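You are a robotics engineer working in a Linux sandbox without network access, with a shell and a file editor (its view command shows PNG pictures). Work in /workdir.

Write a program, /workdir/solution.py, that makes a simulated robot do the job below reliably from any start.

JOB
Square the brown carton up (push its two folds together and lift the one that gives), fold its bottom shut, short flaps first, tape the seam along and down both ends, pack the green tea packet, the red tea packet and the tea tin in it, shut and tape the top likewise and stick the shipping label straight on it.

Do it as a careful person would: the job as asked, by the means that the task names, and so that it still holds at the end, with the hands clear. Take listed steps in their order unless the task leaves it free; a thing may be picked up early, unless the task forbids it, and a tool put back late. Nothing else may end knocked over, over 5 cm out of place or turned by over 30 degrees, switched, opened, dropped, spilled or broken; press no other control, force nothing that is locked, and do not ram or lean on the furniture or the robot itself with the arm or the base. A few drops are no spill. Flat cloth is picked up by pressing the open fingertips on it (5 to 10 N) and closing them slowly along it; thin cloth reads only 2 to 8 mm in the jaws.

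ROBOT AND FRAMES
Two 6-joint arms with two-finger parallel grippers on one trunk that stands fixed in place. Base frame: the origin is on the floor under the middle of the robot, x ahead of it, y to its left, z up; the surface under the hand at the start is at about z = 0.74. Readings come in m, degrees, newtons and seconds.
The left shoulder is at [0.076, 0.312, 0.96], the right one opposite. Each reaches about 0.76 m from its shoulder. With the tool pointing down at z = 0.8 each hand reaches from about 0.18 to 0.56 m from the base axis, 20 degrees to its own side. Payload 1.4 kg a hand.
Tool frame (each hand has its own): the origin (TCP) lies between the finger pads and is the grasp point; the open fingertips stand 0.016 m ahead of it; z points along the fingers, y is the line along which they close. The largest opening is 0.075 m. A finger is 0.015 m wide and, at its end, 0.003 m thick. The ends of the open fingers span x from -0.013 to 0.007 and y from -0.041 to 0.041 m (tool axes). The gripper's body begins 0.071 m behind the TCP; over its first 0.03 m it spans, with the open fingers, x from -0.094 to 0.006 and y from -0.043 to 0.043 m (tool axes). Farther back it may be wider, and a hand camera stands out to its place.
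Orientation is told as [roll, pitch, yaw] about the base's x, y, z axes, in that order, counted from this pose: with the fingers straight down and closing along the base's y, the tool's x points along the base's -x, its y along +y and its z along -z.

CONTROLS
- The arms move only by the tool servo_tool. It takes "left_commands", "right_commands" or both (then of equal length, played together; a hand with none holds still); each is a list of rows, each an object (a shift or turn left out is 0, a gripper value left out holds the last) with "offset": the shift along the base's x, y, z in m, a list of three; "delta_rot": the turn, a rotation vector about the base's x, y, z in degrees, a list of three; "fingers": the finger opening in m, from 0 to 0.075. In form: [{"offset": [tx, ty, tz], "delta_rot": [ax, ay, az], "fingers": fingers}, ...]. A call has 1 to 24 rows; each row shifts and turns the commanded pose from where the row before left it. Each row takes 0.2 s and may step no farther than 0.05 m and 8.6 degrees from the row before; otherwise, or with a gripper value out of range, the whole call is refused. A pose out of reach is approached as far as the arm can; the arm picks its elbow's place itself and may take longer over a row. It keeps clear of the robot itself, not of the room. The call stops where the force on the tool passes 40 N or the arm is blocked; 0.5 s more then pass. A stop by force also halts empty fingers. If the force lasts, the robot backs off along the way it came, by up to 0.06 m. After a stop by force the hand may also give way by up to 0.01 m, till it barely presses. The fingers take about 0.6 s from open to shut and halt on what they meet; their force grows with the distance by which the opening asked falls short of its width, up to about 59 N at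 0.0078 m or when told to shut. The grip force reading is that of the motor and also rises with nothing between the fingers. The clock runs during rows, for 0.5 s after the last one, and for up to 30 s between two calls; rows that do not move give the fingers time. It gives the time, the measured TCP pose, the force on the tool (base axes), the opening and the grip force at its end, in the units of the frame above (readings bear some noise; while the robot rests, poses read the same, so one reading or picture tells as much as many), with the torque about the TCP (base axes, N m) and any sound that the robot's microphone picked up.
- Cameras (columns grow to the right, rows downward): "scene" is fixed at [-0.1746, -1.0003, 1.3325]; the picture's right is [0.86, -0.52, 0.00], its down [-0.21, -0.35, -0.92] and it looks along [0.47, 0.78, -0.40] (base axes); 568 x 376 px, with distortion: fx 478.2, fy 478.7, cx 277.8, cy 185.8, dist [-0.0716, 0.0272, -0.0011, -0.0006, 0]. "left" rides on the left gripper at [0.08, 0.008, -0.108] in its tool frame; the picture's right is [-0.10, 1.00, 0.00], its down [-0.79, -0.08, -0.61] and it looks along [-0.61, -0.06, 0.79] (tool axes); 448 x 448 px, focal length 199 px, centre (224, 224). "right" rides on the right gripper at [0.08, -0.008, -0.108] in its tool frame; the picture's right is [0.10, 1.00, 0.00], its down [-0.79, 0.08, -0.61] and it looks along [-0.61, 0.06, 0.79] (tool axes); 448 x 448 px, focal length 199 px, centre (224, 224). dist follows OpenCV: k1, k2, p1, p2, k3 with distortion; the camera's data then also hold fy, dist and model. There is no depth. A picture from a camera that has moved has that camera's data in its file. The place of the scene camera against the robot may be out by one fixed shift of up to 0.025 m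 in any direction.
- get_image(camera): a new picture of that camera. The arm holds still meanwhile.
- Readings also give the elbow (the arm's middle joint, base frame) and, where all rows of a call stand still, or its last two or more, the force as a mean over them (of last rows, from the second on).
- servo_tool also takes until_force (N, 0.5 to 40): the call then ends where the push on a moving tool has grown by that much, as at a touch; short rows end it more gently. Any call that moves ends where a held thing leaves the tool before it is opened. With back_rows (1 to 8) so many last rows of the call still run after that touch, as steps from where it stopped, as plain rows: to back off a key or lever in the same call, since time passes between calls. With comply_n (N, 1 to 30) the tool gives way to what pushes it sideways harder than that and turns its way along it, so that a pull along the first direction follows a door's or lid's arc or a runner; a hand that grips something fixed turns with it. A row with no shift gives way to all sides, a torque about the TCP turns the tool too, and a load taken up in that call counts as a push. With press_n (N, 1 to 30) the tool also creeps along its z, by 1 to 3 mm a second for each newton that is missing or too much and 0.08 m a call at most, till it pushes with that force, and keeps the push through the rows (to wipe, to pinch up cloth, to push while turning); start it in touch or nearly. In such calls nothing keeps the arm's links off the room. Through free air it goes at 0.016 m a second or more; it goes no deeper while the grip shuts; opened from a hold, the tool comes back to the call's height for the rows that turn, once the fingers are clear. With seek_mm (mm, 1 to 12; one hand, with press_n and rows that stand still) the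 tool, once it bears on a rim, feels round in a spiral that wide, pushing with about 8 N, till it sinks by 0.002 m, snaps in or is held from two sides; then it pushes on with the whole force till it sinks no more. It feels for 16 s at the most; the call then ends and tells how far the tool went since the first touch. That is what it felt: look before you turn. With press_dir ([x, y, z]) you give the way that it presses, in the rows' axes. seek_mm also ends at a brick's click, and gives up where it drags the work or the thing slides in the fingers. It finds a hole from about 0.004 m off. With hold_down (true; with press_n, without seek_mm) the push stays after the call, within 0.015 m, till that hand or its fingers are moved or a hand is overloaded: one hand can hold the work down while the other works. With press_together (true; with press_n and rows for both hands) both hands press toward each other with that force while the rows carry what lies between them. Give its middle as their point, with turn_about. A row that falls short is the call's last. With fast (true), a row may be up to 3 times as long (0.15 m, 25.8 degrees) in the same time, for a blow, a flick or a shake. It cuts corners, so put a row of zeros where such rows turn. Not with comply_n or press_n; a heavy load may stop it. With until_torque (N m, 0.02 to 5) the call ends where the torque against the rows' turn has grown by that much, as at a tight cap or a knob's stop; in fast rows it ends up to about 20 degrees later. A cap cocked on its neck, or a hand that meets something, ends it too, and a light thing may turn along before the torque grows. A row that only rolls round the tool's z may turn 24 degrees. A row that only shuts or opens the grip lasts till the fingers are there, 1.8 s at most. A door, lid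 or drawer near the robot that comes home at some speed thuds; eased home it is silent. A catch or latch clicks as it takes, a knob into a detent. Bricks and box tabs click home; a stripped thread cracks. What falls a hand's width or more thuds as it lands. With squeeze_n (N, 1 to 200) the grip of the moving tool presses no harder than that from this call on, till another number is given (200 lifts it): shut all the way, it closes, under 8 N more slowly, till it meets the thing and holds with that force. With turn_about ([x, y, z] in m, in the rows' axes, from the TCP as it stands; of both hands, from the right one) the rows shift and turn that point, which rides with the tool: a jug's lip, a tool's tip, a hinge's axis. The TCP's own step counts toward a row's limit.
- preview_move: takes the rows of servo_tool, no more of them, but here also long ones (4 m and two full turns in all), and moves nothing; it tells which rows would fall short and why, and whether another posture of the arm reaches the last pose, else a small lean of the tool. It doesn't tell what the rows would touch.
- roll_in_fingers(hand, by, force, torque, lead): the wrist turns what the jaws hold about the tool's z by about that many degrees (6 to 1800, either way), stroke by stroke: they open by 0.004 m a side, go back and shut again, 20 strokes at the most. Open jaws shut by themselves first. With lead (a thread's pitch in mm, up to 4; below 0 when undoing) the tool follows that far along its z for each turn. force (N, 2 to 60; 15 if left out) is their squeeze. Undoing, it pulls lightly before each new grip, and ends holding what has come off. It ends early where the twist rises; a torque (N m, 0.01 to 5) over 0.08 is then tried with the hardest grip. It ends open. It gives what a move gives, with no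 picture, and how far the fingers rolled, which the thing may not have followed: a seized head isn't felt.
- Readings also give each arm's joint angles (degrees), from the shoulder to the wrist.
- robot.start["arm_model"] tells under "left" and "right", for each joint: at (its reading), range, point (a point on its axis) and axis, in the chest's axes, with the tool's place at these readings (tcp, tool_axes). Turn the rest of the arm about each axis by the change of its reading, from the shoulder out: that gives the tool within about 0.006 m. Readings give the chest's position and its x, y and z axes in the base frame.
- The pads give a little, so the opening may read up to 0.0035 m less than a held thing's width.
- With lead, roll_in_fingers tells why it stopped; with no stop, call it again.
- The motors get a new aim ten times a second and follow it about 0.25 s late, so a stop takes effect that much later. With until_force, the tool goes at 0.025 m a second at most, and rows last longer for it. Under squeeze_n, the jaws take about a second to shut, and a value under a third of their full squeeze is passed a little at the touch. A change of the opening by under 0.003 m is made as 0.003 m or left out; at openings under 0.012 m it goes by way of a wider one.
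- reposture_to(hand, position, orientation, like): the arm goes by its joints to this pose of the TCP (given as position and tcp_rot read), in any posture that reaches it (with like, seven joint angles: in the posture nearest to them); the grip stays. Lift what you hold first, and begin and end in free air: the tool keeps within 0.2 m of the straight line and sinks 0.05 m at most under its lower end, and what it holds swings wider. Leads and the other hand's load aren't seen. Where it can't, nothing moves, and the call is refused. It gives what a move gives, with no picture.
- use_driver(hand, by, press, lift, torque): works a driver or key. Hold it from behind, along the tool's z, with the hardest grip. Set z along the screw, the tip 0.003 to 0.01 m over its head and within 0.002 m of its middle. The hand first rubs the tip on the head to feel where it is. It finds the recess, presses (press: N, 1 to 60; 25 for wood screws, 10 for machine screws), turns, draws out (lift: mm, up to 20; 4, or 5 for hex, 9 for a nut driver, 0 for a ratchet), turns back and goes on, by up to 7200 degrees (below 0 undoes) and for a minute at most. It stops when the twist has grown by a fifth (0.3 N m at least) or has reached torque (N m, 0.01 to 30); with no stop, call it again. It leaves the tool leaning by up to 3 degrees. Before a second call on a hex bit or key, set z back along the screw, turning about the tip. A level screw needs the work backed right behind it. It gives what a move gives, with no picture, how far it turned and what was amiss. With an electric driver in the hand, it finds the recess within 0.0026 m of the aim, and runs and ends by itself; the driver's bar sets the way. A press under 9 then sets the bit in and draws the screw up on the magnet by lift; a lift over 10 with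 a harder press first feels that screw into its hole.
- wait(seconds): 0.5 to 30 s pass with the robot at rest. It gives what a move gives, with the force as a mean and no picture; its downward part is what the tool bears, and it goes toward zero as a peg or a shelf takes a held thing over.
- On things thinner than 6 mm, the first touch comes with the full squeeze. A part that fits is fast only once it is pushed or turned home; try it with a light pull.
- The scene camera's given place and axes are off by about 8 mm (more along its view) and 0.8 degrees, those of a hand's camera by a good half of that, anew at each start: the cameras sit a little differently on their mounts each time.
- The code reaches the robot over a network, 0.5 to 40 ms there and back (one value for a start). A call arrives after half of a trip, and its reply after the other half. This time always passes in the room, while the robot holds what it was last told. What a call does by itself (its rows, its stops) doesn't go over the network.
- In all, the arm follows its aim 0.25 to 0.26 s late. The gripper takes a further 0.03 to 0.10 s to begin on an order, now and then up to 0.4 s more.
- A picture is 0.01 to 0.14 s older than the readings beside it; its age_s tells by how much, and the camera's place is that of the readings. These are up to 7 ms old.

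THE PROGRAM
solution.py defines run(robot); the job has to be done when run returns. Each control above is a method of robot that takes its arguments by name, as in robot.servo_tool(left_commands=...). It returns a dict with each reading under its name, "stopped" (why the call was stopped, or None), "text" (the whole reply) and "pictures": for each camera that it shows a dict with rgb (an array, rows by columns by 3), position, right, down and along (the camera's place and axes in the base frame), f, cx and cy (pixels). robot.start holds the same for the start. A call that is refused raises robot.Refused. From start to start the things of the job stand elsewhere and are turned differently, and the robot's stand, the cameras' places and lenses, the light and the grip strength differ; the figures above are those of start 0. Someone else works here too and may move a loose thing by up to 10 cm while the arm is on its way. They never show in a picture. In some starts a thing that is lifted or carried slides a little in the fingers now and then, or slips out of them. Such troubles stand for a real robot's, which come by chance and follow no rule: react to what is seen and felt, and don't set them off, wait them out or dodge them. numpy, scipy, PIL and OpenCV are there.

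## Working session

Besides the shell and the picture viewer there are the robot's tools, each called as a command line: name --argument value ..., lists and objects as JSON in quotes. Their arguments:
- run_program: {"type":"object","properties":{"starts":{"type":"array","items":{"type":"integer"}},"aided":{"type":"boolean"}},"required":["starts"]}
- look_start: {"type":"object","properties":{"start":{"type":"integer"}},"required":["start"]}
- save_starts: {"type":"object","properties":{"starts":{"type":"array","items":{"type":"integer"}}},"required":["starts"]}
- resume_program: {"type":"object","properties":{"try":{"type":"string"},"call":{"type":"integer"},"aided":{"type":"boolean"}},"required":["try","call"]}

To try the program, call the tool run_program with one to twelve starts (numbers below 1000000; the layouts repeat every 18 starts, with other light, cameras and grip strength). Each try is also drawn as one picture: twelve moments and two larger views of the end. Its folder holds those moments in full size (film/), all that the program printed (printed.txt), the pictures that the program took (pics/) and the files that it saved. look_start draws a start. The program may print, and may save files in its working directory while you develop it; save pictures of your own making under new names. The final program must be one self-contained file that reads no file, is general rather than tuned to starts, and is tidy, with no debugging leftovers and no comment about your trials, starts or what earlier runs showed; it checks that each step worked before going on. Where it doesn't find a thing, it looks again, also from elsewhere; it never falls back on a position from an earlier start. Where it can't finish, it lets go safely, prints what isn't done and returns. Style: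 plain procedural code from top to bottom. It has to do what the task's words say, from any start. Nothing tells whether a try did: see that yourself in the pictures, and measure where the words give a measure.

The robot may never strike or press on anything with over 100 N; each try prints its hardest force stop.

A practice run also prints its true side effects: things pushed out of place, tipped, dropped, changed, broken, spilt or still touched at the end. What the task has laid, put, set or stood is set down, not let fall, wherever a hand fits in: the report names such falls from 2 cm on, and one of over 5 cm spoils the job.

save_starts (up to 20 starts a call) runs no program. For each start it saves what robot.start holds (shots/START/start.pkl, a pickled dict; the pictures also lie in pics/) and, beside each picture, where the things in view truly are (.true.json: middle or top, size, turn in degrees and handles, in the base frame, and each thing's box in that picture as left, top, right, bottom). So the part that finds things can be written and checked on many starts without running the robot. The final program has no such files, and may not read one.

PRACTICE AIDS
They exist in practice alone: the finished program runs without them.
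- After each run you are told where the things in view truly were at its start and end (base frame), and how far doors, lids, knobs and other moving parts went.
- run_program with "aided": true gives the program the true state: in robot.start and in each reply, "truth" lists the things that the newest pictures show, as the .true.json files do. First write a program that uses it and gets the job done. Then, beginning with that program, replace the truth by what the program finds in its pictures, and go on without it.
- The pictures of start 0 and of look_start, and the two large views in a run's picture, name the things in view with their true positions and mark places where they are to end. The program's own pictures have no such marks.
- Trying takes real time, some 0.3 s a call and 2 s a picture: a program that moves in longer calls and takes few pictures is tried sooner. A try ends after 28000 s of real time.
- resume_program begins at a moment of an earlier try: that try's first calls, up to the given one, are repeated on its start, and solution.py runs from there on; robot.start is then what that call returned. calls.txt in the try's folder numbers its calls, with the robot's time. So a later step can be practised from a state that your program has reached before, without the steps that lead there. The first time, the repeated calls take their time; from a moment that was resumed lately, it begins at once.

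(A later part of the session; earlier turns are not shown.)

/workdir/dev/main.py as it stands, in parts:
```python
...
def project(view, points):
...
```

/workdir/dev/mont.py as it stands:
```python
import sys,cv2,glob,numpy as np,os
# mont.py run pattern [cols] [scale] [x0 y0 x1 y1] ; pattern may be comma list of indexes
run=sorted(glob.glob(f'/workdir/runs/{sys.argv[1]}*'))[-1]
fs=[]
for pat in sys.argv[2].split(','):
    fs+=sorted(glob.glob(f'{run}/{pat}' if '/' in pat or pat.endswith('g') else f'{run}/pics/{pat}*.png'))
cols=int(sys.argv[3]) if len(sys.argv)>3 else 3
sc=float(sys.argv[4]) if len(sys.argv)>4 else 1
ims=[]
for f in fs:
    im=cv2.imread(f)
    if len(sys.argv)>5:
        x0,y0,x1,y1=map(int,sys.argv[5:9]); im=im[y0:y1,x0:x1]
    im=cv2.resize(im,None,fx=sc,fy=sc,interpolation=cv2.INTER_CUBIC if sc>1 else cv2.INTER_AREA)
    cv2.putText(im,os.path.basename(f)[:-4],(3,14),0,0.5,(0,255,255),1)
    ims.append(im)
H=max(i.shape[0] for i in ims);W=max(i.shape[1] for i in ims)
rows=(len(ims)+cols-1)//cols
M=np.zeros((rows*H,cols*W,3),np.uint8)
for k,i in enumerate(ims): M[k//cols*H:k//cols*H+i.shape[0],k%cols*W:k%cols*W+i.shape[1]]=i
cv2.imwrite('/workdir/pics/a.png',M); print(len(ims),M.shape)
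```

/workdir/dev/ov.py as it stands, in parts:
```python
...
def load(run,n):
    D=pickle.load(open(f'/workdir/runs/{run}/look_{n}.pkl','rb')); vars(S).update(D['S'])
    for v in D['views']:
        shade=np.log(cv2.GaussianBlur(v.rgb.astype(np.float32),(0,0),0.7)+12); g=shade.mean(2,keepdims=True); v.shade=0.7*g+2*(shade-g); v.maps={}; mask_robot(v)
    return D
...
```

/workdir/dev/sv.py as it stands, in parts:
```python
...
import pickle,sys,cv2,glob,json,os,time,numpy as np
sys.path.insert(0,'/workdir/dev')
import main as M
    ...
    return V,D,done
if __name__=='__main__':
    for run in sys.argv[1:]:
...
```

```bash
cd /workdir; ls runs/072_start62/pics | grep png | tr '\n' ' '; python dev/mont.py 072_start62 '613,614,615,616' 2 1.6
```

```text
000_left.png 000_right.png 000_scene.png 001_left.png 002_right.png 007_right.png 008_scene.png 011_right.png 016_right.png 021_right.png 025_right.png 029_right.png 034_left.png 038_left.png 043_left.png 047_left.png 051_left.png 054_scene.png 058_scene.png 059_right.png 064_scene.png 065_left.png 066_right.png 076_scene.png 077_left.png 078_right.png 082_scene.png 083_left.png 084_right.png 111_scene.png 112_left.png 113_right.png 118_scene.png 119_left.png 120_right.png 158_scene.png 159_right.png 162_scene.png 163_right.png 167_scene.png 168_left.png 169_right.png 186_scene.png 187_left.png 188_right.png 190_scene.png 191_left.png 192_right.png 197_scene.png 198_left.png 199_right.png 219_scene.png 220_left.png 221_right.png 226_scene.png 227_left.png 228_right.png 272_scene.png 273_left.png 274_right.png 277_scene.png 278_left.png 279_right.png 283_scene.png 284_left.png 285_right.png 299_scene.png 300_left.png 301_right.png 303_scene.png 304_left.png 305_right.png 308_right.png 311_scene.png 312_left.png 313_right.png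 328_scene.png 329_left.png 330_right.png 334_scene.png 335_left.png 336_right.png 348_scene.png 349_left.png 350_right.png 401_scene.png 402_right.png 414_scene.png 415_left.png 416_right.png 418_scene.png 419_left.png 420_right.png 422_scene.png 423_left.png 424_right.png 426_scene.png 427_left.png 428_right.png 431_scene.png 432_left.png 433_right.png 448_scene.png 449_left.png 450_right.png 500_scene.png 501_right.png 513_scene.png 514_left.png 515_right.png 517_scene.png 518_left.png 519_right.png 521_scene.png 522_left.png 523_right.png 525_scene.png 526_left.png 527_right.png 530_scene.png 531_left.png 532_right.png 547_scene.png 548_left.png 549_right.png 600_scene.png 601_right.png 613_scene.png 614_left.png 615_right.png 616_scene.png 4 (1434, 1818, 3)
```

View /workdir/pics/a.png

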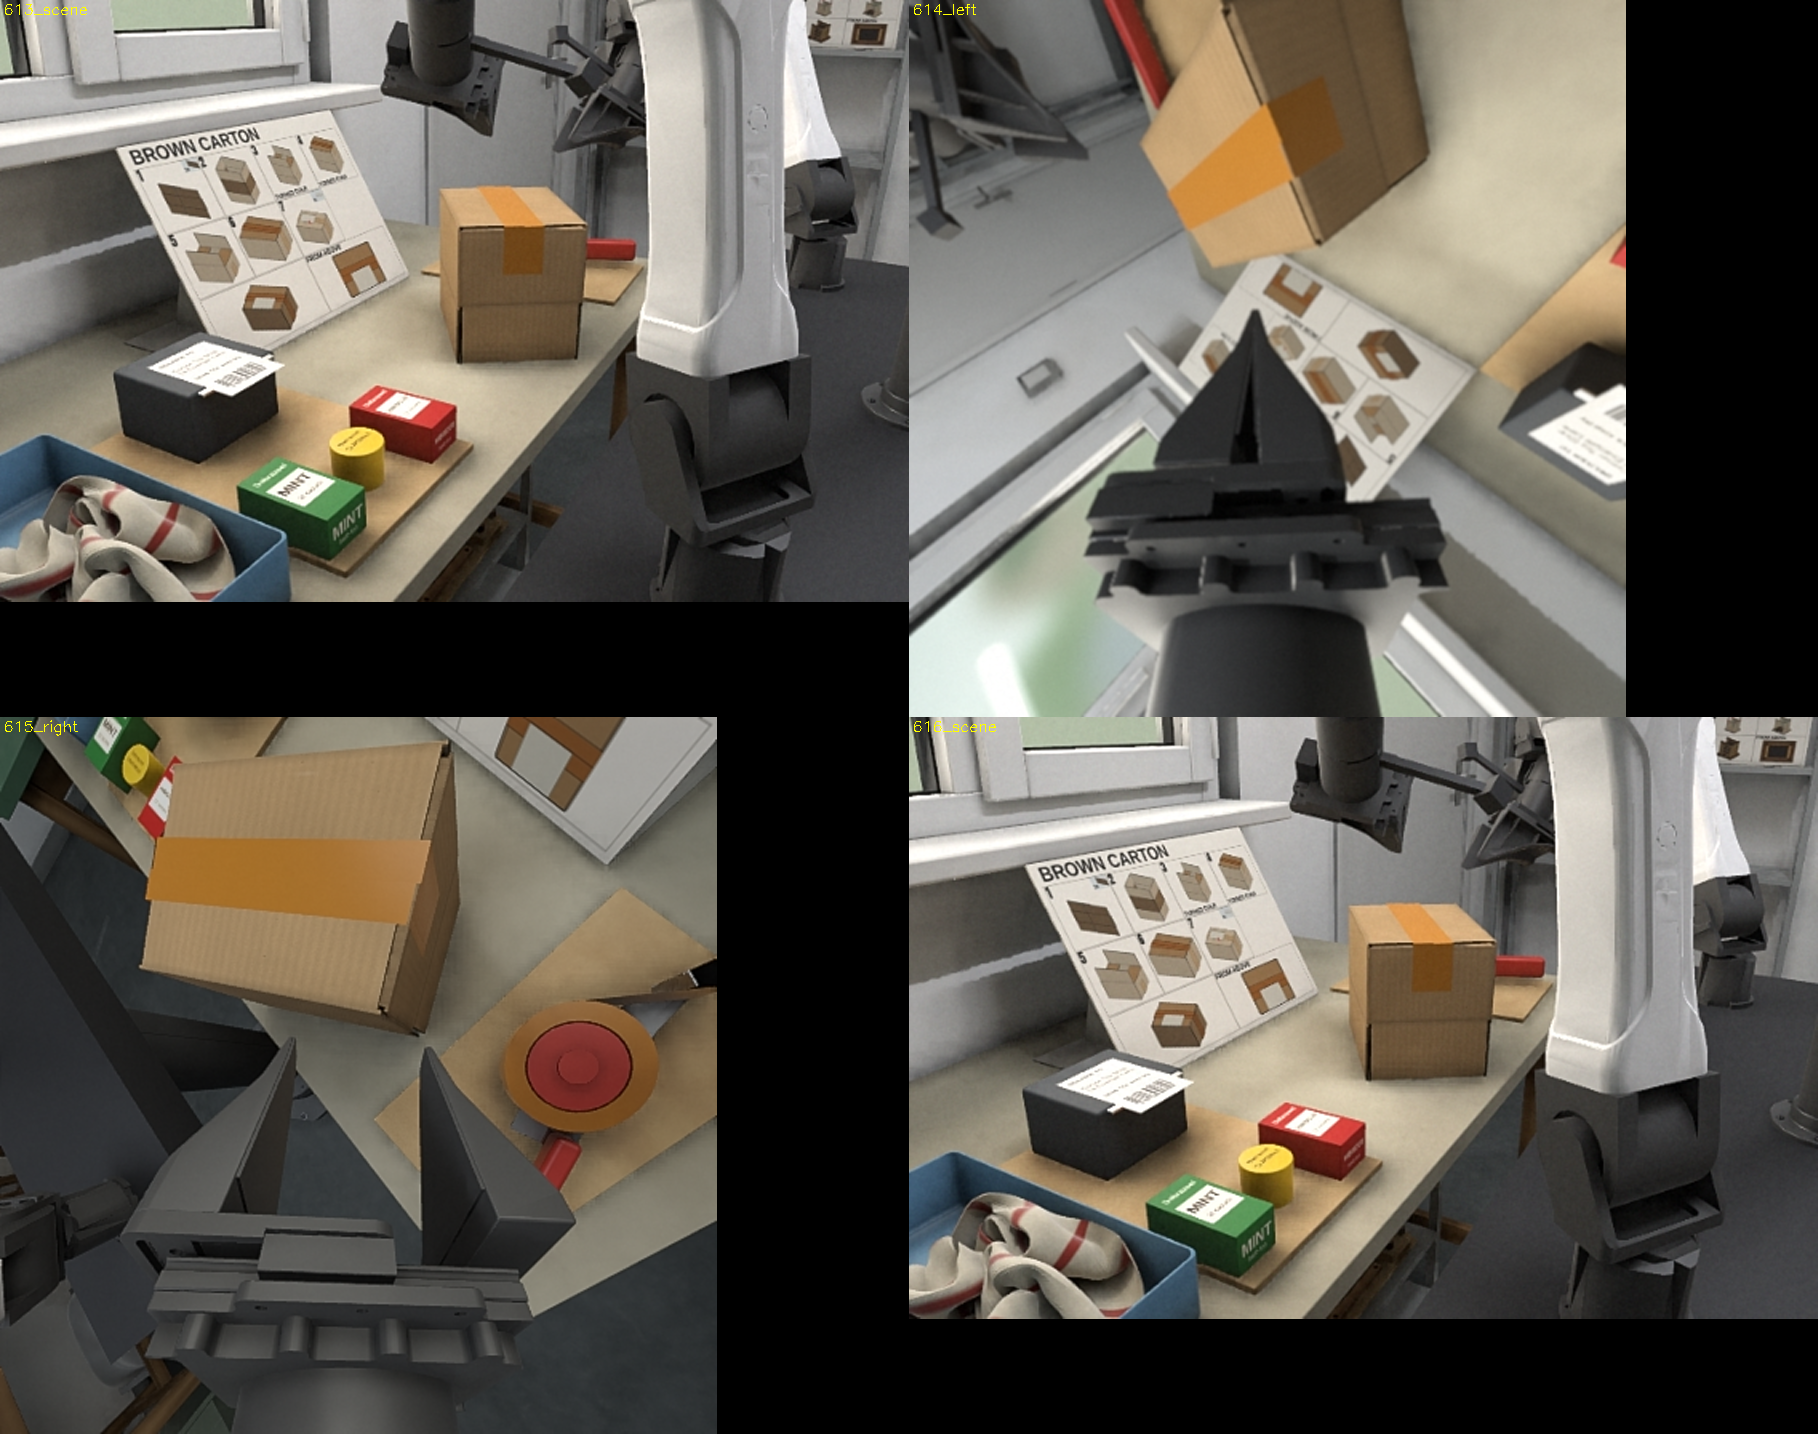

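```bash
cd /workdir; cat > dev/tp.py <<'E'
import sys,glob,pickle,re,numpy as np,cv2
sys.path.insert(0,'/workdir/dev')
import main as M
from main import *
def load(run,n):
    D=pickle.load(open(f'/workdir/runs/{run}/look_{n}.pkl','rb')); return D
if __name__=='__main__':
    tiles=[]
    for a in sys.argv[1:]:
        run,n=a.split(':'); D=load(run,n); row=[]
        for v in D['views']:
            im=v.rgb.copy()
            if v.camera=='scene':
                c=project(v,D['S']['things']['carton'][None,:3])[0].astype(int); x0=np.clip(c[0]-100,0,568-200); y0=np.clip(c[1]-80,0,376-145)
                im=cv2.resize(im[y0:y0+145,x0:x0+200],(400,290))
            cv2.putText(im,a,(2,12),0,0.4,(255,255,0)); row.append(np.ascontiguousarray(im))
        r=np.hstack(row); tiles.append(np.pad(r,((0,0),(0,1296-r.shape[1]),(0,0))))
    cv2.imwrite('/workdir/pics/a.png',np.vstack(tiles)[...,::-1])
E
grep -B1 -A2 -h "taped" runs/072_start5[789]/notes.txt | grep -E "taped|look carton" | cut -c1-60 | awk '{printf "%s %s %s | ", $1,$3,$4} END{print ""}'; for s in 57 58 59; do grep -m1 -c taped runs/072_start$s/notes.txt; grep taped runs/072_start$s/notes.txt | awk '{printf "%s %s ", $1,$4} END{print ""}'; done; grep -n "face" src/*.py | head -20
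```

```text
[386 look carton | [386 taped 1.00 | [386 taped 1.00 | [386 taped 0.10 | [390 look carton | [487 look carton | [487 taped 1.00 | [487 taped 1.00 | [487 taped 1.00 | [492 look carton | [912 look carton | [912 taped 1.00 | [912 taped 0.97 | [912 taped 1.00 | [430 look carton | [430 taped 0.96 | [430 taped 0.32 | [430 taped 0.10 | [434 look carton | [531 look carton | [531 taped 0.96 | [531 taped 0.53 | [531 taped 1.00 | [536 look carton | [975 look carton | [975 taped 0.94 | [975 taped 0.77 | [975 taped 1.00 | [386 look carton | [386 taped 0.96 | [386 taped 0.16 | [386 taped 1.00 | [390 look carton | [480 look carton | [480 taped 0.96 | [480 taped 0.05 | [480 taped 1.00 | [484 look carton | [578 look carton | [578 taped 0.93 | [578 taped 0.24 | [578 taped 1.00 | 
1
[386 1.00 [386 1.00 [386 0.10 [487 1.00 [487 1.00 [487 1.00 [912 1.00 [912 0.97 [912 1.00 
1
[430 0.96 [430 0.32 [430 0.10 [531 0.96 [531 0.53 [531 1.00 [975 0.94 [975 0.77 [975 1.00 
1
[386 0.96 [386 0.16 [386 1.00 [480 0.96 [480 0.05 [480 1.00 [578 0.93 [578 0.24 [578 1.00 
src/4_motion.py:311:def face(hand, target, distance, near=None, slant=Z):
src/4_motion.py:326:    face(hand, target, distance, near)
src/7_fold.py:177:    Drawn back, their tips are on the flap's face, out of the other flap's way."""
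src/8a_tape.py:226:        face(hand, centre + SIDES[hand] * 0.07 * along + 0.04 * Z, 0.3, slant=SIDES[hand] * along + Z)
src/8b_pack.py:122:    """Takes the label by its free end: from the front, or from the side where the feeder faces away."""
```

```bash
cd /workdir; cat src/5_survey.py
```

```text
# ---------------------------------------------------------------- the first look round

def begin(robot):
    S.robot, S.reply, S.heard, S.mount, S.taped = robot, robot.start, "", {}, False
    S.calibration, S.things, S.carried, S.taken_from, S.gun_shift = np.zeros(40), {}, {}, {}, np.zeros(6)
    S.far, S.unknown = 0.56, [box((0.17, -2, 0), (2, 2, TABLE + 0.13))]
    S.tool = {hand: (FINGERTIP, EYE) for hand in SIDES}
    S.load = {hand: np.zeros((0, 4)) for hand in SIDES}
    S.opening, S.push = dict.fromkeys(SIDES, OPEN), dict.fromkeys(SIDES, 0 * Z)
    S.sent, S.joints, S.bias, S.trend, S.aim = {}, {}, {}, {}, {}
    for hand in SIDES:
        resume_from_reading(hand)
        make_view(hand, robot.start["pictures"][hand])


# For each hand: the y of the spot to look at, and the joint angles to look from.
TOUR = {"right": [(-0.55, (-35, -15, 95, 65, 90, 0)), (-0.5, (5, 0, 90, 70, 60, 60)), (-0.3, (-20, -10, 100, 60, 110, -50)),
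                  (-0.2, (30, 10, 80, 70, 70, 90)), (-0.1, (15, -15, 100, 55, 100, 0)), (-0.1, (40, 15, 85, 65, 80, -80))],
        "left": [(0.1, (0, -10, 95, 65, 70, 0)), (0.0, (-35, 10, 85, 65, 100, 80)), (0.0, (-15, 15, 80, 70, 70, -70)),
                 (-0.15, (-60, 0, 95, 55, 115, -20)), (-0.2, (-45, 25, 70, 60, 90, 40))]}


def tour():
    views = [snap(hand) for hand in SIDES]
    for hand, stops in TOUR.items():
        park(OTHER[hand])
        for y, near in stops:
            views.append(glance(hand, np.array([0.44, y, TABLE]), 0.42, np.array(near)))
            if len(views) == 3:
                views.append(snap("scene"))
    park("left")
    return views + [snap("scene")]


def doubt_of(name, place, twist):
    """How far off a thing that stands on the table may be."""
    doubt = np.zeros(len(S.things[name]))
    doubt[[0, 1, YAW]] = place, place, twist * (name != "tea tin")
    return doubt


def discover(name, views):
    """Looks for a thing where it was found before and all over the table. Gives how well the pictures bear it out."""
    tried = [(search(views, name, 0.012, 6), S.things[name])] if name in S.things else []
    if name == "carton":
        S.things[name] = np.r_[0.47, -0.2, TABLE + 0.006, 90, 0, 90, 2, np.zeros(8)]
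    else:
        S.things[name] = np.array([0.47, -0.2, GUN_HEIGHT if name == "tape gun" else BOARD_TOP, 0, 0, 0])
    search(views, name, np.array([0.3, 0.55]), {"carton": 45, "tea tin": 0, "tape gun": 180, "feeder": 180}.get(name, 90))
    score, S.things[name] = max(tried + [(search(views, name, 0.012, 6), S.things[name])], key=lambda pair: pair[0])
    return score / len(views)


def recognise(views):
    """Finds the things in the pictures and calibrates the arms and the cameras by them."""
    S.calibration, S.information, S.things = np.zeros(40), np.diag(CALIBRATION_DOUBT ** -2), {}
    for view in views:
        place_camera(view)
    for hand in SIDES:
        calibrate_mount(hand, [view for view in views if view.camera == hand])
    unlearned = S.calibration.copy(), S.information.copy()
    for name in ("carton", "feeder") + ITEMS:
        if discover(name, [view for view in views if view.camera == "scene"]) < 0.8:
            del S.things[name]
    for slack in (0.015, 0.004, 0):
        for view in views:
            align(view, slack)
        S.calibration, S.information = unlearned
        found, _ = fit(views, {name: doubt_of(name, 0.05, 10) for name in S.things}, (6, 5, 4, 3, 3, 2), learn=True)
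        if not slack:
            return found
        for view in views:
            view.error = np.zeros(6)
            place_camera(view)
        for name in ("carton", "feeder", "tape gun") + ITEMS:
            discover(name, views)
        for board, name, offset in (("tea board", "feeder", [-0.07, 0, 0]), ("gun board", "tape gun", [-0.14, 0.048, 0])):
            state = S.things[name]
            S.things[board] = np.r_[(state[:3] + axes_of(state) @ offset)[:2], TABLE, state[3:]]
            search(views, board, 0.045, 12)


def lay_out():
    """Notes the free stretch of the table between the two boards, and the place to work at."""
    tea, gun = corners(solids_of("tea board")), corners(solids_of("gun board"))
    S.near, S.far = min(tea[:, 0].min(), gun[:, 0].min()), max(tea[:, 0].max(), gun[:, 0].max()) + 0.015
    S.right_end, S.left_end = gun[:, 1].max(), tea[:, 1].min()
    S.unknown = [box((S.near - 0.02, tea[:, 1].max() + 0.045, 0), (2, 2, TABLE + 0.065))]
    S.spot = np.array([max(min(0.42, S.far - 0.2), S.near + 0.075), S.left_end - 0.145, 0])
    S.taping_spot = np.minimum(S.spot, [1, max(-0.235, S.right_end + 0.17), 0])
    S.packing_spot = np.minimum(S.spot, [1, max(-0.285 + 0.65 * (S.spot[0] - 0.42), S.left_end - 0.25), 0])


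def survey():
    found = recognise(tour())
    if min(found.values()) < 0.37:
        S.calibration, S.things = np.zeros(40), {}
        raise Trouble(f"the {min(found, key=found.get)} was not found")
    lay_out()


# ---------------------------------------------------------------- looking again

def best_state(views, name, states, parts):
    """The state at which the pictures bear these parts of a thing out best."""
    others, scores = all_solids([name]) + ROBOT_BODY, []
    for state in states:
        solids = solids_of(name, state)
        blockers = others + [solid for k, solid in enumerate(solids) if k not in parts]
        scores.append(sum(evidence(view, features(view, [solids[k] for k in parts], blockers), state[:3], np.zeros((1, 6)), 3)[0]
                          for view in views))
    return states[int(np.argmax(scores))].copy()


def locate(views, name):
    """Finds a thing where it was thought to be, or farther off if it fits clearly better there."""
    before = S.things[name].copy()
    search(views, name, 0.13, 45 * (name != "tea tin"))
    far_score, far_state = search(views, name, 0.01, 4 * (name != "tea tin")), S.things[name]
    S.things[name] = before
    if search(views, name, 0.015, 5 * (name != "tea tin")) < far_score - 0.15:
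        S.things[name] = far_state


def refine(views, name, guesses, flaps):
    """Fits a thing to the pictures, the carton with some of its flaps. Gives the share of edges found and the doubt left."""
    doubt, tried = doubt_of(name, 0.01, 3), []
    for guess in guesses:
        S.things[name] = guess.copy()
        tried.append((search(views, name, np.array([0.05, 0.09]), 15), S.things[name]))
    if tried:
        S.things[name] = max(tried, key=lambda pair: pair[0])[1]
    locate(views, name)
    for flap in flaps:
        states = np.repeat([S.things[name]], 30, 0)
        states[:, flap] = np.linspace(-45, 100, 30)
        S.things[name] = best_state(views, name, states, [3 * ((flap - BOTTOM[0]) % 4) + 1 + (flap >= TOP[0])])
        doubt[flap] = 5
    doubt[2] = 0.002
    if name == "carton":
        doubt[WALLS] = 5
    found, unsure = fit(views, landmarks() | {name: doubt})
    if name == "carton":
        S.things[name] = resting(name, S.things[name])
    return found[name], unsure[name][:2].max()


def skewed(walls, share=0):
    """The carton's state at another angle of its walls. Its long walls take a share of the change."""
    state = S.things["carton"].copy()
    state[YAW] += share * (walls - state[WALLS]) * np.cos(np.radians(state[ROLL]))
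    state[WALLS] = walls
    return resting("carton", state)


def measure(views, name, guesses, flaps):
    """Tells how unsure a thing's place stays. An untaped carton that fits badly may have been skewed."""
    found, unsure = refine(views, name, guesses, flaps)
    if name == "carton" and found < 0.42 and S.things[name][WALLS] > 45 and S.things[name][BOTTOM[0]] < 75:
        found, unsure = refine(views, name, [S.things[name]] + [skewed(walls, 0.6) for walls in range(35, 105, 7)], flaps)
    return unsure if found > 0.3 else np.inf


def landmarks():
    return {name: doubt_of(name, 0.0007, 0.3) for name in S.things if name not in S.carried.values()}


def measure_grip(views, hand):
    """Fits a carried thing to the pictures, and notes how it lies in the fingers."""
    name = S.carried[hand]
    state, (_, tcp, tool) = S.things[name], arm(hand, read_joints(hand))
    shown = [(view, features(view, solids_of(name), all_solids([name]))) for view in views]
    spread = np.array([0.005, 0.002, 0.005, 2, 6, 2]) * np.kron(np.eye(2), tool)

    def score(moves, blur):
        unlikely = (np.linalg.solve(spread, moves.T) ** 2).sum(0)
        return sum(evidence(view, feature, tcp, moves, blur) for view, feature in shown) - 0.01 * unlikely

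    slip = anneal(score, np.random.default_rng(0).normal(size=(1500, 6)) @ spread.T, np.array([0.001] * 3 + [0.5] * 3))[0]
    S.things[name] = state_of(tcp + slip[:3] + turn(slip[3:]) @ (state[:3] - tcp), turn(slip[3:]) @ axes_of(state))
    found, _ = fit(views, landmarks() | {name: np.array([0.004] * 3 + [1.5] * 3)})
    if found[name] > 0.3:
        use(hand, (S.things[name][:3] - tcp) @ tool, tool.T @ axes_of(S.things[name]))
    S.things[name] = state_of(*where(hand))


def look(name, guesses=(), flaps=(), within=0.002):
    """Finds a thing again, if need be from elsewhere. Tells whether it and the hands stayed put."""
    before, points = S.things[name].copy(), corners(solids_of(name))
    wait(0.5)
    S.views = [snap(camera) for camera in ("scene", *SIDES) if camera == "scene" or camera in S.carried or in_field(camera, points)]
    if measure(S.views, name, guesses, flaps) < within:
        for hand in S.carried:
            if S.carried[hand] == "tape gun":
                measure_grip(S.views, hand)
        return np.linalg.norm(S.things[name][:2] - before[:2]) < 0.015 and abs(S.things[name][YAW] - before[YAW]) < 8
    for hand in sorted(set(SIDES) - set(S.carried), key=lambda hand: np.linalg.norm(FEET[hand] - before[:3])):
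        S.things[name] = before.copy()
        S.views.append(glance(hand, points.mean(0), 0.35))
        if measure(S.views, name, guesses, flaps) < 1.5 * within:
            return False
    S.things[name] = before
    raise Trouble(f"the {name} was not found")


def approach(plan, leeway, name="carton", tools=None, within=0.002):
    """Takes the hands to the first moment of a plan, and plans anew by a last look from there."""
    for attempt in range(4):
        moments = plan()
        turn_hands(moments, leeway, tools, [name] if name in GRIPPED else [])
        travel(moments[0])
        if look(name, within=within * (1 + attempt)):
            return plan()
    raise Trouble(f"the {name} does not stay where it is")
```

```bash
cd /workdir; python dev/tp.py 072_start57:386 072_start58:430 072_start59:386 072_start62:387; sed -n 300,349p src/4_motion.py; grep -n "does not hold" -B3 runs/072_start54/notes.txt | cut -c1-200
```

```text
        trials = np.vstack([best, best[random.integers(len(best), size=120)] + spread])
        best = trials[np.argsort(cost(trials))[:5]]
    return cost(best[:1])[0], {hand: tuple(part[0] for part in tool_for(hand, best[:1, first:last]))
                               for hand, first, last in zip(leeway, columns, columns[1:])}


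def turn_hands(moments, leeway, tools=None, without=()):
    for hand, tool in adapt(moments, leeway, tools, without)[1].items():
        use(hand, *tool)


def face(hand, target, distance, near=None, slant=Z):
    """Takes a hand's camera to where it sees the target from about a slant, with joint angles near the given ones."""
    random, near = np.random.default_rng(0), read_joints(hand) if near is None else near
    tilt, toward, roll, stretch = random.uniform([0, -180, -180, 0.75], [65, 180, 180, 1.25], (12000, 4)).T
    sight = pointing(tilt, toward, roll)
    axes, aslant = sight @ turn(7 * Y), np.degrees(np.arccos(-sight[:, :, 2] @ unit(slant)))
    joints, spare = solve(hand, target - apply(axes, S.mount[hand][0] + (distance * stretch)[:, None] * unit(Z - 0.12 * X)), axes)
    cost = (((joints - near) / [30, 40, 40, 40, 40, 50]) ** 2).sum(1) + ((stretch - 1) / 0.15) ** 2 + 1000 * (spare < 5)
    cost += (aslant / (40 if slant is Z else 12)) ** 4
    best = np.argsort(cost)[:300]
    cost = cost[best] + 1000 * np.maximum(0.04 - freedom(hand, joints[best], room()), 0)
    travel({hand: Aim(*tool_at(hand, joints[best[cost.argmin()]]))})


def glance(hand, target, distance, near=None):
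    face(hand, target, distance, near)
    wait(0.5)
    return snap(hand)


def back_off():
    """Takes the hands out of touch: first against the way they pushed, then up."""
    for step in ("sideways", "up", "up"):
        paths = {}
        for hand in SIDES:
            resume_from_reading(hand)
            if step == "sideways":
                ways = [-0.015 * unit(S.push[hand] * [1, 1, 0] + 1e-6 * Z)]
            else:
                ways = [0.05 * unit(Z * rise - reading(hand)[1][:, 2]) for rise in (20, 1, 0.2)]
            if freedom(hand, S.joints[hand], room()) < 0.03 and (step == "up" or S.push[hand][:2].any()):
                joints, spare = joints_for(hand, S.aim[hand].point + ways, np.array([S.aim[hand].axes] * len(ways)))
                best = np.argmax(np.minimum(freedom(hand, joints, room()), 0) + np.minimum(spare, 0) - 0.01 * np.arange(len(ways)))
                paths[hand] = np.linspace(S.joints[hand], np.clip(joints[best], LOWEST, HIGHEST), 6)[1:]
        if paths:
            play(paths, {hand: [None] * 5 for hand in paths})
    for hand in SIDES:
        resume_from_reading(hand)
        S.push[hand] = 0 * Z
123-[853 1215s]   grip tape gun [178.  29.  67.] (632 -497 845) r-1 p5 y24.5 TRUE (487 -511 853) y22.0 t5 h[ 407. -562.  861.]
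124-[859 1222s]   let go at (645 -497 778) r0 p0 y23.9
125-[866 1230s]   look carton 0.4 slr 0.49 (420 -213 792) r0 p0 y121.1 w88.8 [90 90 90 90|65 92 90 90] TRUE (428 -217 792) r0 p0 y121.2 w88.3 [nan nan nan nan|90 90 90 90] cpu1
126:[866 1230s] PRINT Could not tape the top: the tape does not hold the flaps.
--
148-[951 1344s]   grip tape gun [177.  29.  70.] (631 -497 843) r-1 p5 y22.8 TRUE (487 -509 856) y21.0 t5 h[ 406. -558.  864.]
149-[957 1350s]   let go at (645 -501 778) r0 p0 y22.2
150-[964 1359s]   look carton 0.4 slr 0.47 (426 -223 792) r0 p0 y121.0 w88.9 [90 90 90 90|65 92 90 90] TRUE (434 -228 792) r-0 p-0 y121.0 w88.3 [nan nan nan nan|90 90 90 90] cpu1
151:[964 1359s] PRINT Could not tape the top: the tape does not hold the flaps.
--
174-[1051 1475s]   grip tape gun [177.  27.  72.] (630 -499 840) r1 p4 y22.4 TRUE (486 -510 851) y20.0 t4 h[ 404. -558.  857.]
175-[1058 1483s]   let go at (645 -506 776) r0 p0 y21.0
176-[1065 1492s]   look carton 0.4 slr 0.48 (433 -235 792) r0 p0 y121.3 w88.7 [90 90 90 90|66 91 90 90] TRUE (440 -240 792) r-0 p-0 y121.3 w88.3 [nan nan nan nan|90 90 90 90] cpu1
177:[1065 1492s] PRINT Could not tape the top: the tape does not hold the flaps.
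```

View /workdir/pics/a.png

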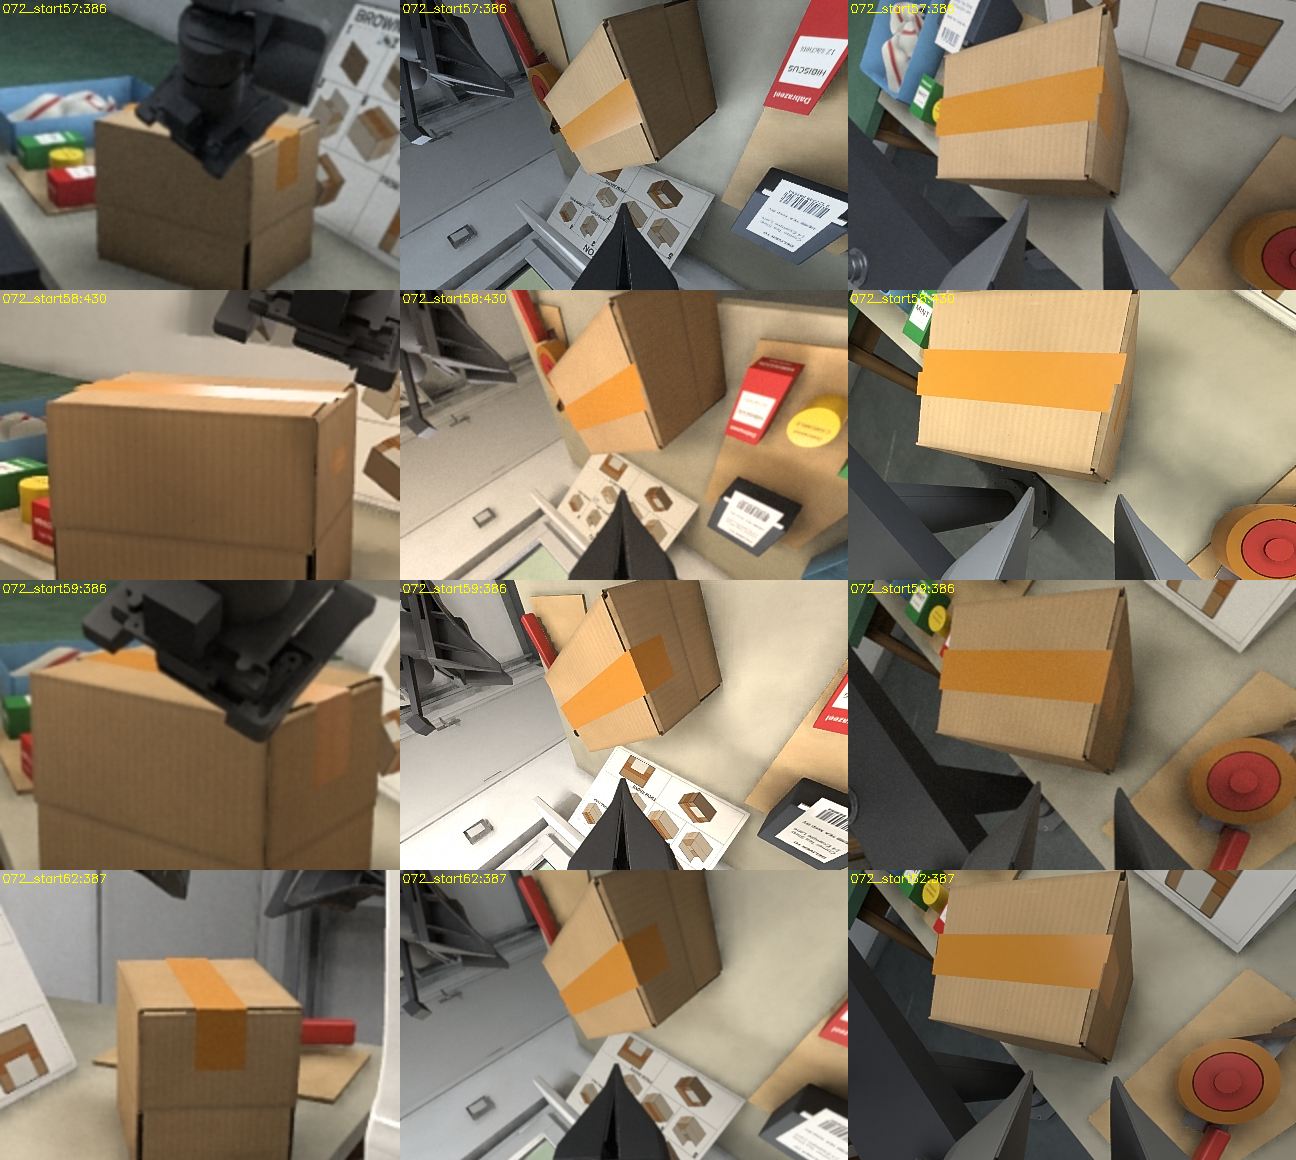

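```bash
cd /workdir; cat dev/lf.sh; for s in 57 58 59; do echo == $s; n=$(grep -m1 "HEARD snap" runs/072_start$s/notes.txt | sed 's/\[\([0-9]*\) .*/\1/'); awk -v a=$((n-16)) -v b=$((n+2)) '{n=substr($1,2)+0; if(n>=a&&n<=b) print}' runs/072_start$s/log.txt | sed 's/ r180 p-*0//; s/ w8[^)]*)/ /; s/\[9.*\] (/ (/' | cut -c1-210; done
```

```text
#!/bin/sh
# lf.sh run first last: compact log between call numbers, with flaps
grep -v " pic \|/wait\|settle\|follow\|HEARD rip$" /workdir/runs/$1/log.txt | awk -v a=$2 -v b=$3 '{n=substr($1,2)+0; if(n>=a&&n<=b)print}' | sed 's/^\(\[[0-9]*\) [0-9]*s\] [<>a-z_/]* /\1] /; s/^\(\[[0-9]*\) [0-9]*s\]/\1]/; s/ p-\?0 / /g; s/  */ /g; s/\[ /[/g; s/ g0 / /g; s/nan/?/g; s/ cpu[0-9]*//; s/## look carton/L/; s/ e=/ /g; s/ F=/ /g; s/ h\[.*//' | if [ "$4" = b ]; then sed 's/|[-0-9? ]*\]/]/g'; elif [ "$4" = t ]; then sed 's/\[[-0-9? ]*|/[/g'; else sed 's/\[[-0-9? ]*|[-0-9? ]*\]//g'; fi | cut -c1-${5:-150}
== 57
[347 564s] seal/tape_seam/move l e=[-3  1 -3]/1 F=[-1  6 19] g0 (420 -241 866) y121.1  y-53.0 t92 h[ 416. -233. 1166.]
[348 566s] ##   HEARD rip
[348 566s] seal/tape_seam/roll_tape/move r e=[-1 14 -4]/2 F=[1 0 4] g22 (420 -241 866) y121.1  y-53.0 t93 h[ 379. -167. 1159.]
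[349 567s] ##   HEARD rip
[349 567s] seal/tape_seam/roll_tape/move r e=[ 1  4 -4]/1 F=[1 0 4] g22 (420 -241 866) y121.2  y-56.0 t92 h[ 344. -111. 1142.]
[350 569s] ##   HEARD rip
[350 569s] seal/tape_seam/roll_tape/move r e=[-2 -2 -4]/0 F=[ 0 -2  4] g22 (419 -241 866) y121.2  y-58.0 t91 h[ 308.  -57. 1117.]
[351 570s] ##   HEARD rip
[351 570s] seal/tape_seam/roll_tape/move r e=[ 0 -3 -4]/0 F=[ 2 -2  3] g22 (419 -241 866) y121.2  y-58.0 t91 h[ 289.  -23. 1103.]
[352 571s] seal/tape_seam/roll_tape/move r e=[ -3  13 -12]/3 F=[-1 -3 -4] g22 (419 -241 866) y121.2  y-56.0 t92 h[ 276.    0. 1095.]
[353 572s] seal/tape_seam/roll_tape/move r e=[ 0 -2 -4]/7 F=[-2 -8  0] g22 (420 -241 866) y121.1  y-59.0 t96 h[ 274.    1. 1094.]
[354 573s] seal/tape_seam/roll_over_edge/move r e=[ 3 -8 10]/3 F=[-6 -6  6] g22 (422 -240 866) y121.2  y-58.0 t95 h[ 267.    8. 1082.]
[355 574s] seal/tape_seam/roll_over_edge/move r e=[ 1 -3 -3]/3 F=[ 0 -7 -6] g22 (421 -240 866) y121.1  y-56.0 t91 h[ 260.   20. 1064.]
[356 575s] seal/tape_seam/roll_tape/move r e=[ 1 -8  0]/5 F=[-1  2 -4] g22 (420 -241 866) y121.1  y-56.0 t89 h[ 260.   19. 1059.]
[357 576s] seal/tape_seam/roll_tape/move r e=[ 5 -7  2]/2 F=[-4  2 -2] g22 (420 -241 866) y121.1  y-56.0 t91 h[ 264.   17. 1056.]
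[358 577s] seal/tape_seam/roll_tape/move r e=[ 5 -6 -1]/1 F=[-2  1 -2] g22 (420 -241 866) y121.1  y-56.0 t91 h[ 264.   19. 1037.]
[359 578s] seal/tape_seam/roll_tape/move r e=[ 3 -7  1]/0 F=[-1  3 -2] g22 (420 -241 866) y121.1  y-56.0 t92 h[ 261.   20. 1027.]
[360 578s] seal/tape_seam/roll_tape/move r e=[ 4 -6  0]/0 F=[-2  1 -2] g22 (420 -241 866) y121.1  y-56.0 t92 h[ 262.   20. 1019.]
[361 580s] seal/tape_seam/roll_tape/move r e=[ 5 -7 -1]/1 F=[-2  2 -6] g22 (420 -241 866) y121.1  y-56.0 t92 h[ 273.    1. 1042.]
[362 581s] seal/tape_seam/roll_tape/move r e=[ 5 -7  2]/0 F=[-2  3 -7] g22 (420 -241 866) y121.1  y-55.0 t92 h[ 287.  -22. 1066.]
[363 582s] ##   HEARD snap
[363 582s] seal/tape_seam/roll_tape/move r e=[ 4 -8  0]/0 F=[-2  4 -7] g22 (422 -243 866) y121.7  y-56.0 t92 h[ 299.  -42. 1079.]
[364 587s] seal/tape_seam/move r e=[-1  2 -5]/2 F=[ 0 -2 -8] g22 (421 -243 866) y121.7  y-56.0 t92 h[ 276.    1. 1192.]
[365 588s] seal/tape_seam/move l e=[ 0 -1 -6]/1 F=[ 2  0 -2] g0 (424 -242 866) y121.7  y-56.0 t91 h[ 276.    1. 1192.]
== 58
[368 610s] seal/tape_seam/settle/move l e=[ 3 -2  4]/1 F=[ 1  0 -2] g75 (474 -295 866) y121.0  y-63.0 t88 h[ 527. -400. 1187.]
[369 611s] seal/tape_seam/settle/move l e=[ 0 -2  4]/1 F=[ 2 -2  0] g75 (474 -296 866) y121.0  y-63.0 t88 h[ 527. -400. 1187.]
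[370 612s] seal/tape_seam/move l e=[ 0 -1  6]/1 F=[0 2 6] g75 (474 -296 866) y121.1  y-63.0 t88 h[ 527. -399. 1187.]
[371 613s] seal/tape_seam/move l e=[ 4 -4  9]/2 F=[-1  1 10] g75 (474 -295 866) y121.0  y-63.0 t88 h[ 526. -399. 1187.]
[372 614s] seal/tape_seam/move l e=[ 0 -2  6]/0 F=[-3  3 11] g75 (474 -295 866) y121.0  y-63.0 t88 h[ 526. -399. 1187.]
[373 617s] seal/tape_seam/move r e=[-22   7 -11]/4 F=[ 5 -5 -3] g22 (474 -295 866) y121.0  y-154.0 t88 h[ 550. -442. 1092.]
[374 617s] seal/tape_seam/settle/move r e=[-3  2 -2]/1 F=[ 4 -3 -3] g22 (474 -295 866) y121.0  y-37.0 t91 h[ 554. -442. 1103.]
[375 618s] seal/tape_seam/settle/move r e=[1 2 3]/1 F=[-1  2 -5] g22 (474 -295 866) y121.0  y-27.0 t92 h[ 555. -441. 1108.]
[376 619s] seal/tape_seam/settle/move r e=[3 0 2]/1 F=[-1  0 -5] g22 (474 -295 866) y121.0  y-32.0 t92 h[ 555. -441. 1108.]
[377 620s] seal/tape_seam/roll_tape/move r e=[2 3 1]/1 F=[ 6 -5 -3] g22 (471 -293 868) r179 p2 y120.7  y-29.0 t92 h[ 541. -416. 1107.]
[378 621s] seal/tape_seam/roll_tape/move r e=[-2 10  2]/2 F=[ 5 -4 -5] g22 (467 -289 871) r179 p4 y121.0  y-20.0 t92 h[ 539. -415. 1108.]
[379 622s] ##   HEARD rip
[379 622s] seal/tape_seam/roll_tape/move r e=[-7 12  2]/2 F=[-1 -2 -5] g22 (464 -288 871) r178 p4 y120.2  y-32.0 t91 h[ 536. -411. 1128.]
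[380 624s] seal/tape_seam/roll_tape/move r e=[-9 12 -3]/1 F=[ 1 -2 -6] g22 (464 -288 871) r178 p4 y119.9  y-44.0 t91 h[ 534. -408. 1143.]
[381 625s] seal/tape_seam/roll_tape/move r e=[-4  0 -1]/2 F=[ 5 -4 -2] g22 (466 -289 870) r179 p3 y120.0  y-55.0 t91 h[ 522. -389. 1159.]
[382 626s] seal/tape_seam/roll_tape/move r e=[ 5 -9  2]/3 F=[-5  4 -8] g22 (472 -294 866) y119.9  y-45.0 t92 h[ 533. -404. 1174.]
[383 627s] seal/tape_seam/roll_tape/move r e=[-8  2 -4]/1 F=[ 4 -2  1] g22 (472 -294 866) y119.9  y-56.0 t90 h[ 520. -385. 1168.]
[384 628s] ##   HEARD snap, rip
[384 628s] seal/tape_seam/roll_tape/move r e=[-2  5 -5]/1 F=[ 2 -2  4] g22 (472 -294 866) y119.9  y-53.0 t91 h[ 493. -335. 1167.]
[385 630s] ##   HEARD rip
[385 630s] seal/tape_seam/roll_tape/move r e=[ 1 -2 -5]/0 F=[ 4 -1  3] g22 (472 -294 866) y119.9  y-55.0 t91 h[ 479. -311. 1166.]
[386 631s] ##   HEARD rip
[386 631s] seal/tape_seam/roll_tape/move r e=[ 1 -3 -6]/0 F=[ 3 -2  4] g22 (472 -294 866) y119.9  y-55.0 t91 h[ 464. -286. 1166.]
== 59
[347 569s] seal/tape_seam/settle/move l e=[0 0 4]/0 F=[ 2 -1  0] g0 (418 -218 866) y122.4 w90.0  (432 -249 1080) y-51.0 t92 h[ 410. -219. 1167.]
[348 570s] seal/tape_seam/settle/move l e=[-2  1  0]/0 F=[ 1 -1  2] g0 (418 -218 866) y122.4 w90.0  (432 -249 1080) y-51.0 t92 h[ 410. -219. 1167.]
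[349 571s] seal/tape_seam/move l e=[-3  2  1]/2 F=[ 1  4 19] g0 (417 -218 866) y122.4 w90.0  (432 -249 1080) y-51.0 t92 h[ 410. -219. 1167.]
[350 573s] ##   HEARD rip
[350 573s] seal/tape_seam/roll_tape/move r e=[-2 15 -5]/3 F=[1 1 5] g22 (417 -218 866) y122.3 w90.0  (401 -191 1081) y-49.0 t93 h[ 370. -152. 1162.]
[351 574s] ##   HEARD rip
[351 574s] seal/tape_seam/roll_tape/move r e=[ 2  2 -5]/1 F=[0 0 4] g22 (417 -218 866) y122.3 w90.0  (373 -151 1076) y-53.0 t92 h[ 334.  -97. 1145.]
[352 576s] ##   HEARD rip
[352 576s] seal/tape_seam/roll_tape/move r e=[ 1  0 -4]/0 F=[ 0 -1  5] g22 (417 -218 866) y122.2 w90.0  (343 -106 1067) y-55.0 t91 h[ 299.  -42. 1123.]
[353 577s] ##   HEARD rip
[353 577s] seal/tape_seam/roll_tape/move r e=[-2 -1 -4]/0 F=[ 1 -1  4] g22 (417 -218 866) y122.3 w90.0  (321 -75 1061) y-56.0 t91 h[ 276.   -7. 1109.]
[354 578s] seal/tape_seam/roll_tape/move r e=[ -4  14 -13]/3 F=[-1 -3 -5] g22 (417 -218 866) y122.3 w90.0  (311 -50 1051) y-54.0 t91 h[ 263.   17. 1099.]
[355 579s] seal/tape_seam/roll_tape/move r e=[ 1  1 -5]/1 F=[-1 -1 -3] g22 (417 -218 866) y122.3 w90.0  (305 -44 1046) y-55.0 t91 h[ 256.   27. 1087.]
[356 580s] seal/tape_seam/roll_over_edge/move r e=[ 2 -3 -3]/1 F=[ 0  0 -3] g22 (417 -218 866) y122.3 w90.0  (303 -42 1033) y-56.0 t91 h[ 255.   29. 1072.]
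[357 581s] seal/tape_seam/roll_tape/move r e=[ 1 -5 -3]/1 F=[-1  5 -3] g22 (417 -218 866) y122.3 w90.0  (303 -44 1028) y-56.0 t91 h[ 255.   27. 1068.]
[358 582s] ##   HEARD rip
[358 582s] seal/tape_seam/roll_tape/move r e=[ 3 -6  1]/1 F=[-2  3 -2] g22 (417 -219 866) y122.5 w90.0  (304 -45 1024) y-55.0 t91 h[ 256.   26. 1064.]
[359 583s] seal/tape_seam/roll_tape/move r e=[ 3 -6 -1]/0 F=[-2  4 -2] g22 (417 -219 866) y122.5 w90.0  (302 -42 1006) y-55.0 t91 h[ 252.   30. 1043.]
[360 584s] ##   HEARD rip
[360 584s] seal/tape_seam/roll_tape/move r e=[ 4 -5  0]/0 F=[-2  3 -2] g22 (417 -219 866) y122.5 w90.0  (303 -40 996) y-55.0 t91 h[ 252.   32. 1032.]
[361 584s] seal/tape_seam/roll_tape/move r e=[ 3 -5  2]/0 F=[-2  3 -2] g22 (417 -219 866) y122.5 w90.0  (302 -39 989) y-55.0 t91 h[ 252.   33. 1025.]
[362 586s] seal/tape_seam/roll_tape/move r e=[ 4 -5  2]/1 F=[ 0  4 -6] g22 (417 -219 866) y122.5 w90.0  (311 -55 1002) y-55.0 t92 h[ 264.   12. 1049.]
[363 587s] ##   HEARD snap
[363 587s] seal/tape_seam/roll_tape/move r e=[ 4 -8  1]/1 F=[-2  5 -7] g22 (419 -221 866) y123.3 w90.0  (321 -72 1010) y-55.0 t91 h[ 278.  -11. 1068.]
[364 592s] seal/tape_seam/move r e=[-1 -5 -5]/1 F=[ 0 -3 -7] g22 (419 -221 866) y123.4 w90.0  (303 -44 1122) y-55.0 t91 h[ 268.    7. 1195.]
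[365 593s] seal/tape_seam/move l e=[-1  1 -5]/0 F=[ 0  0 -3] g0 (420 -221 866) y123.4 w90.0  (302 -43 1122) y-55.0 t91 h[ 268.    7. 1195.]
```

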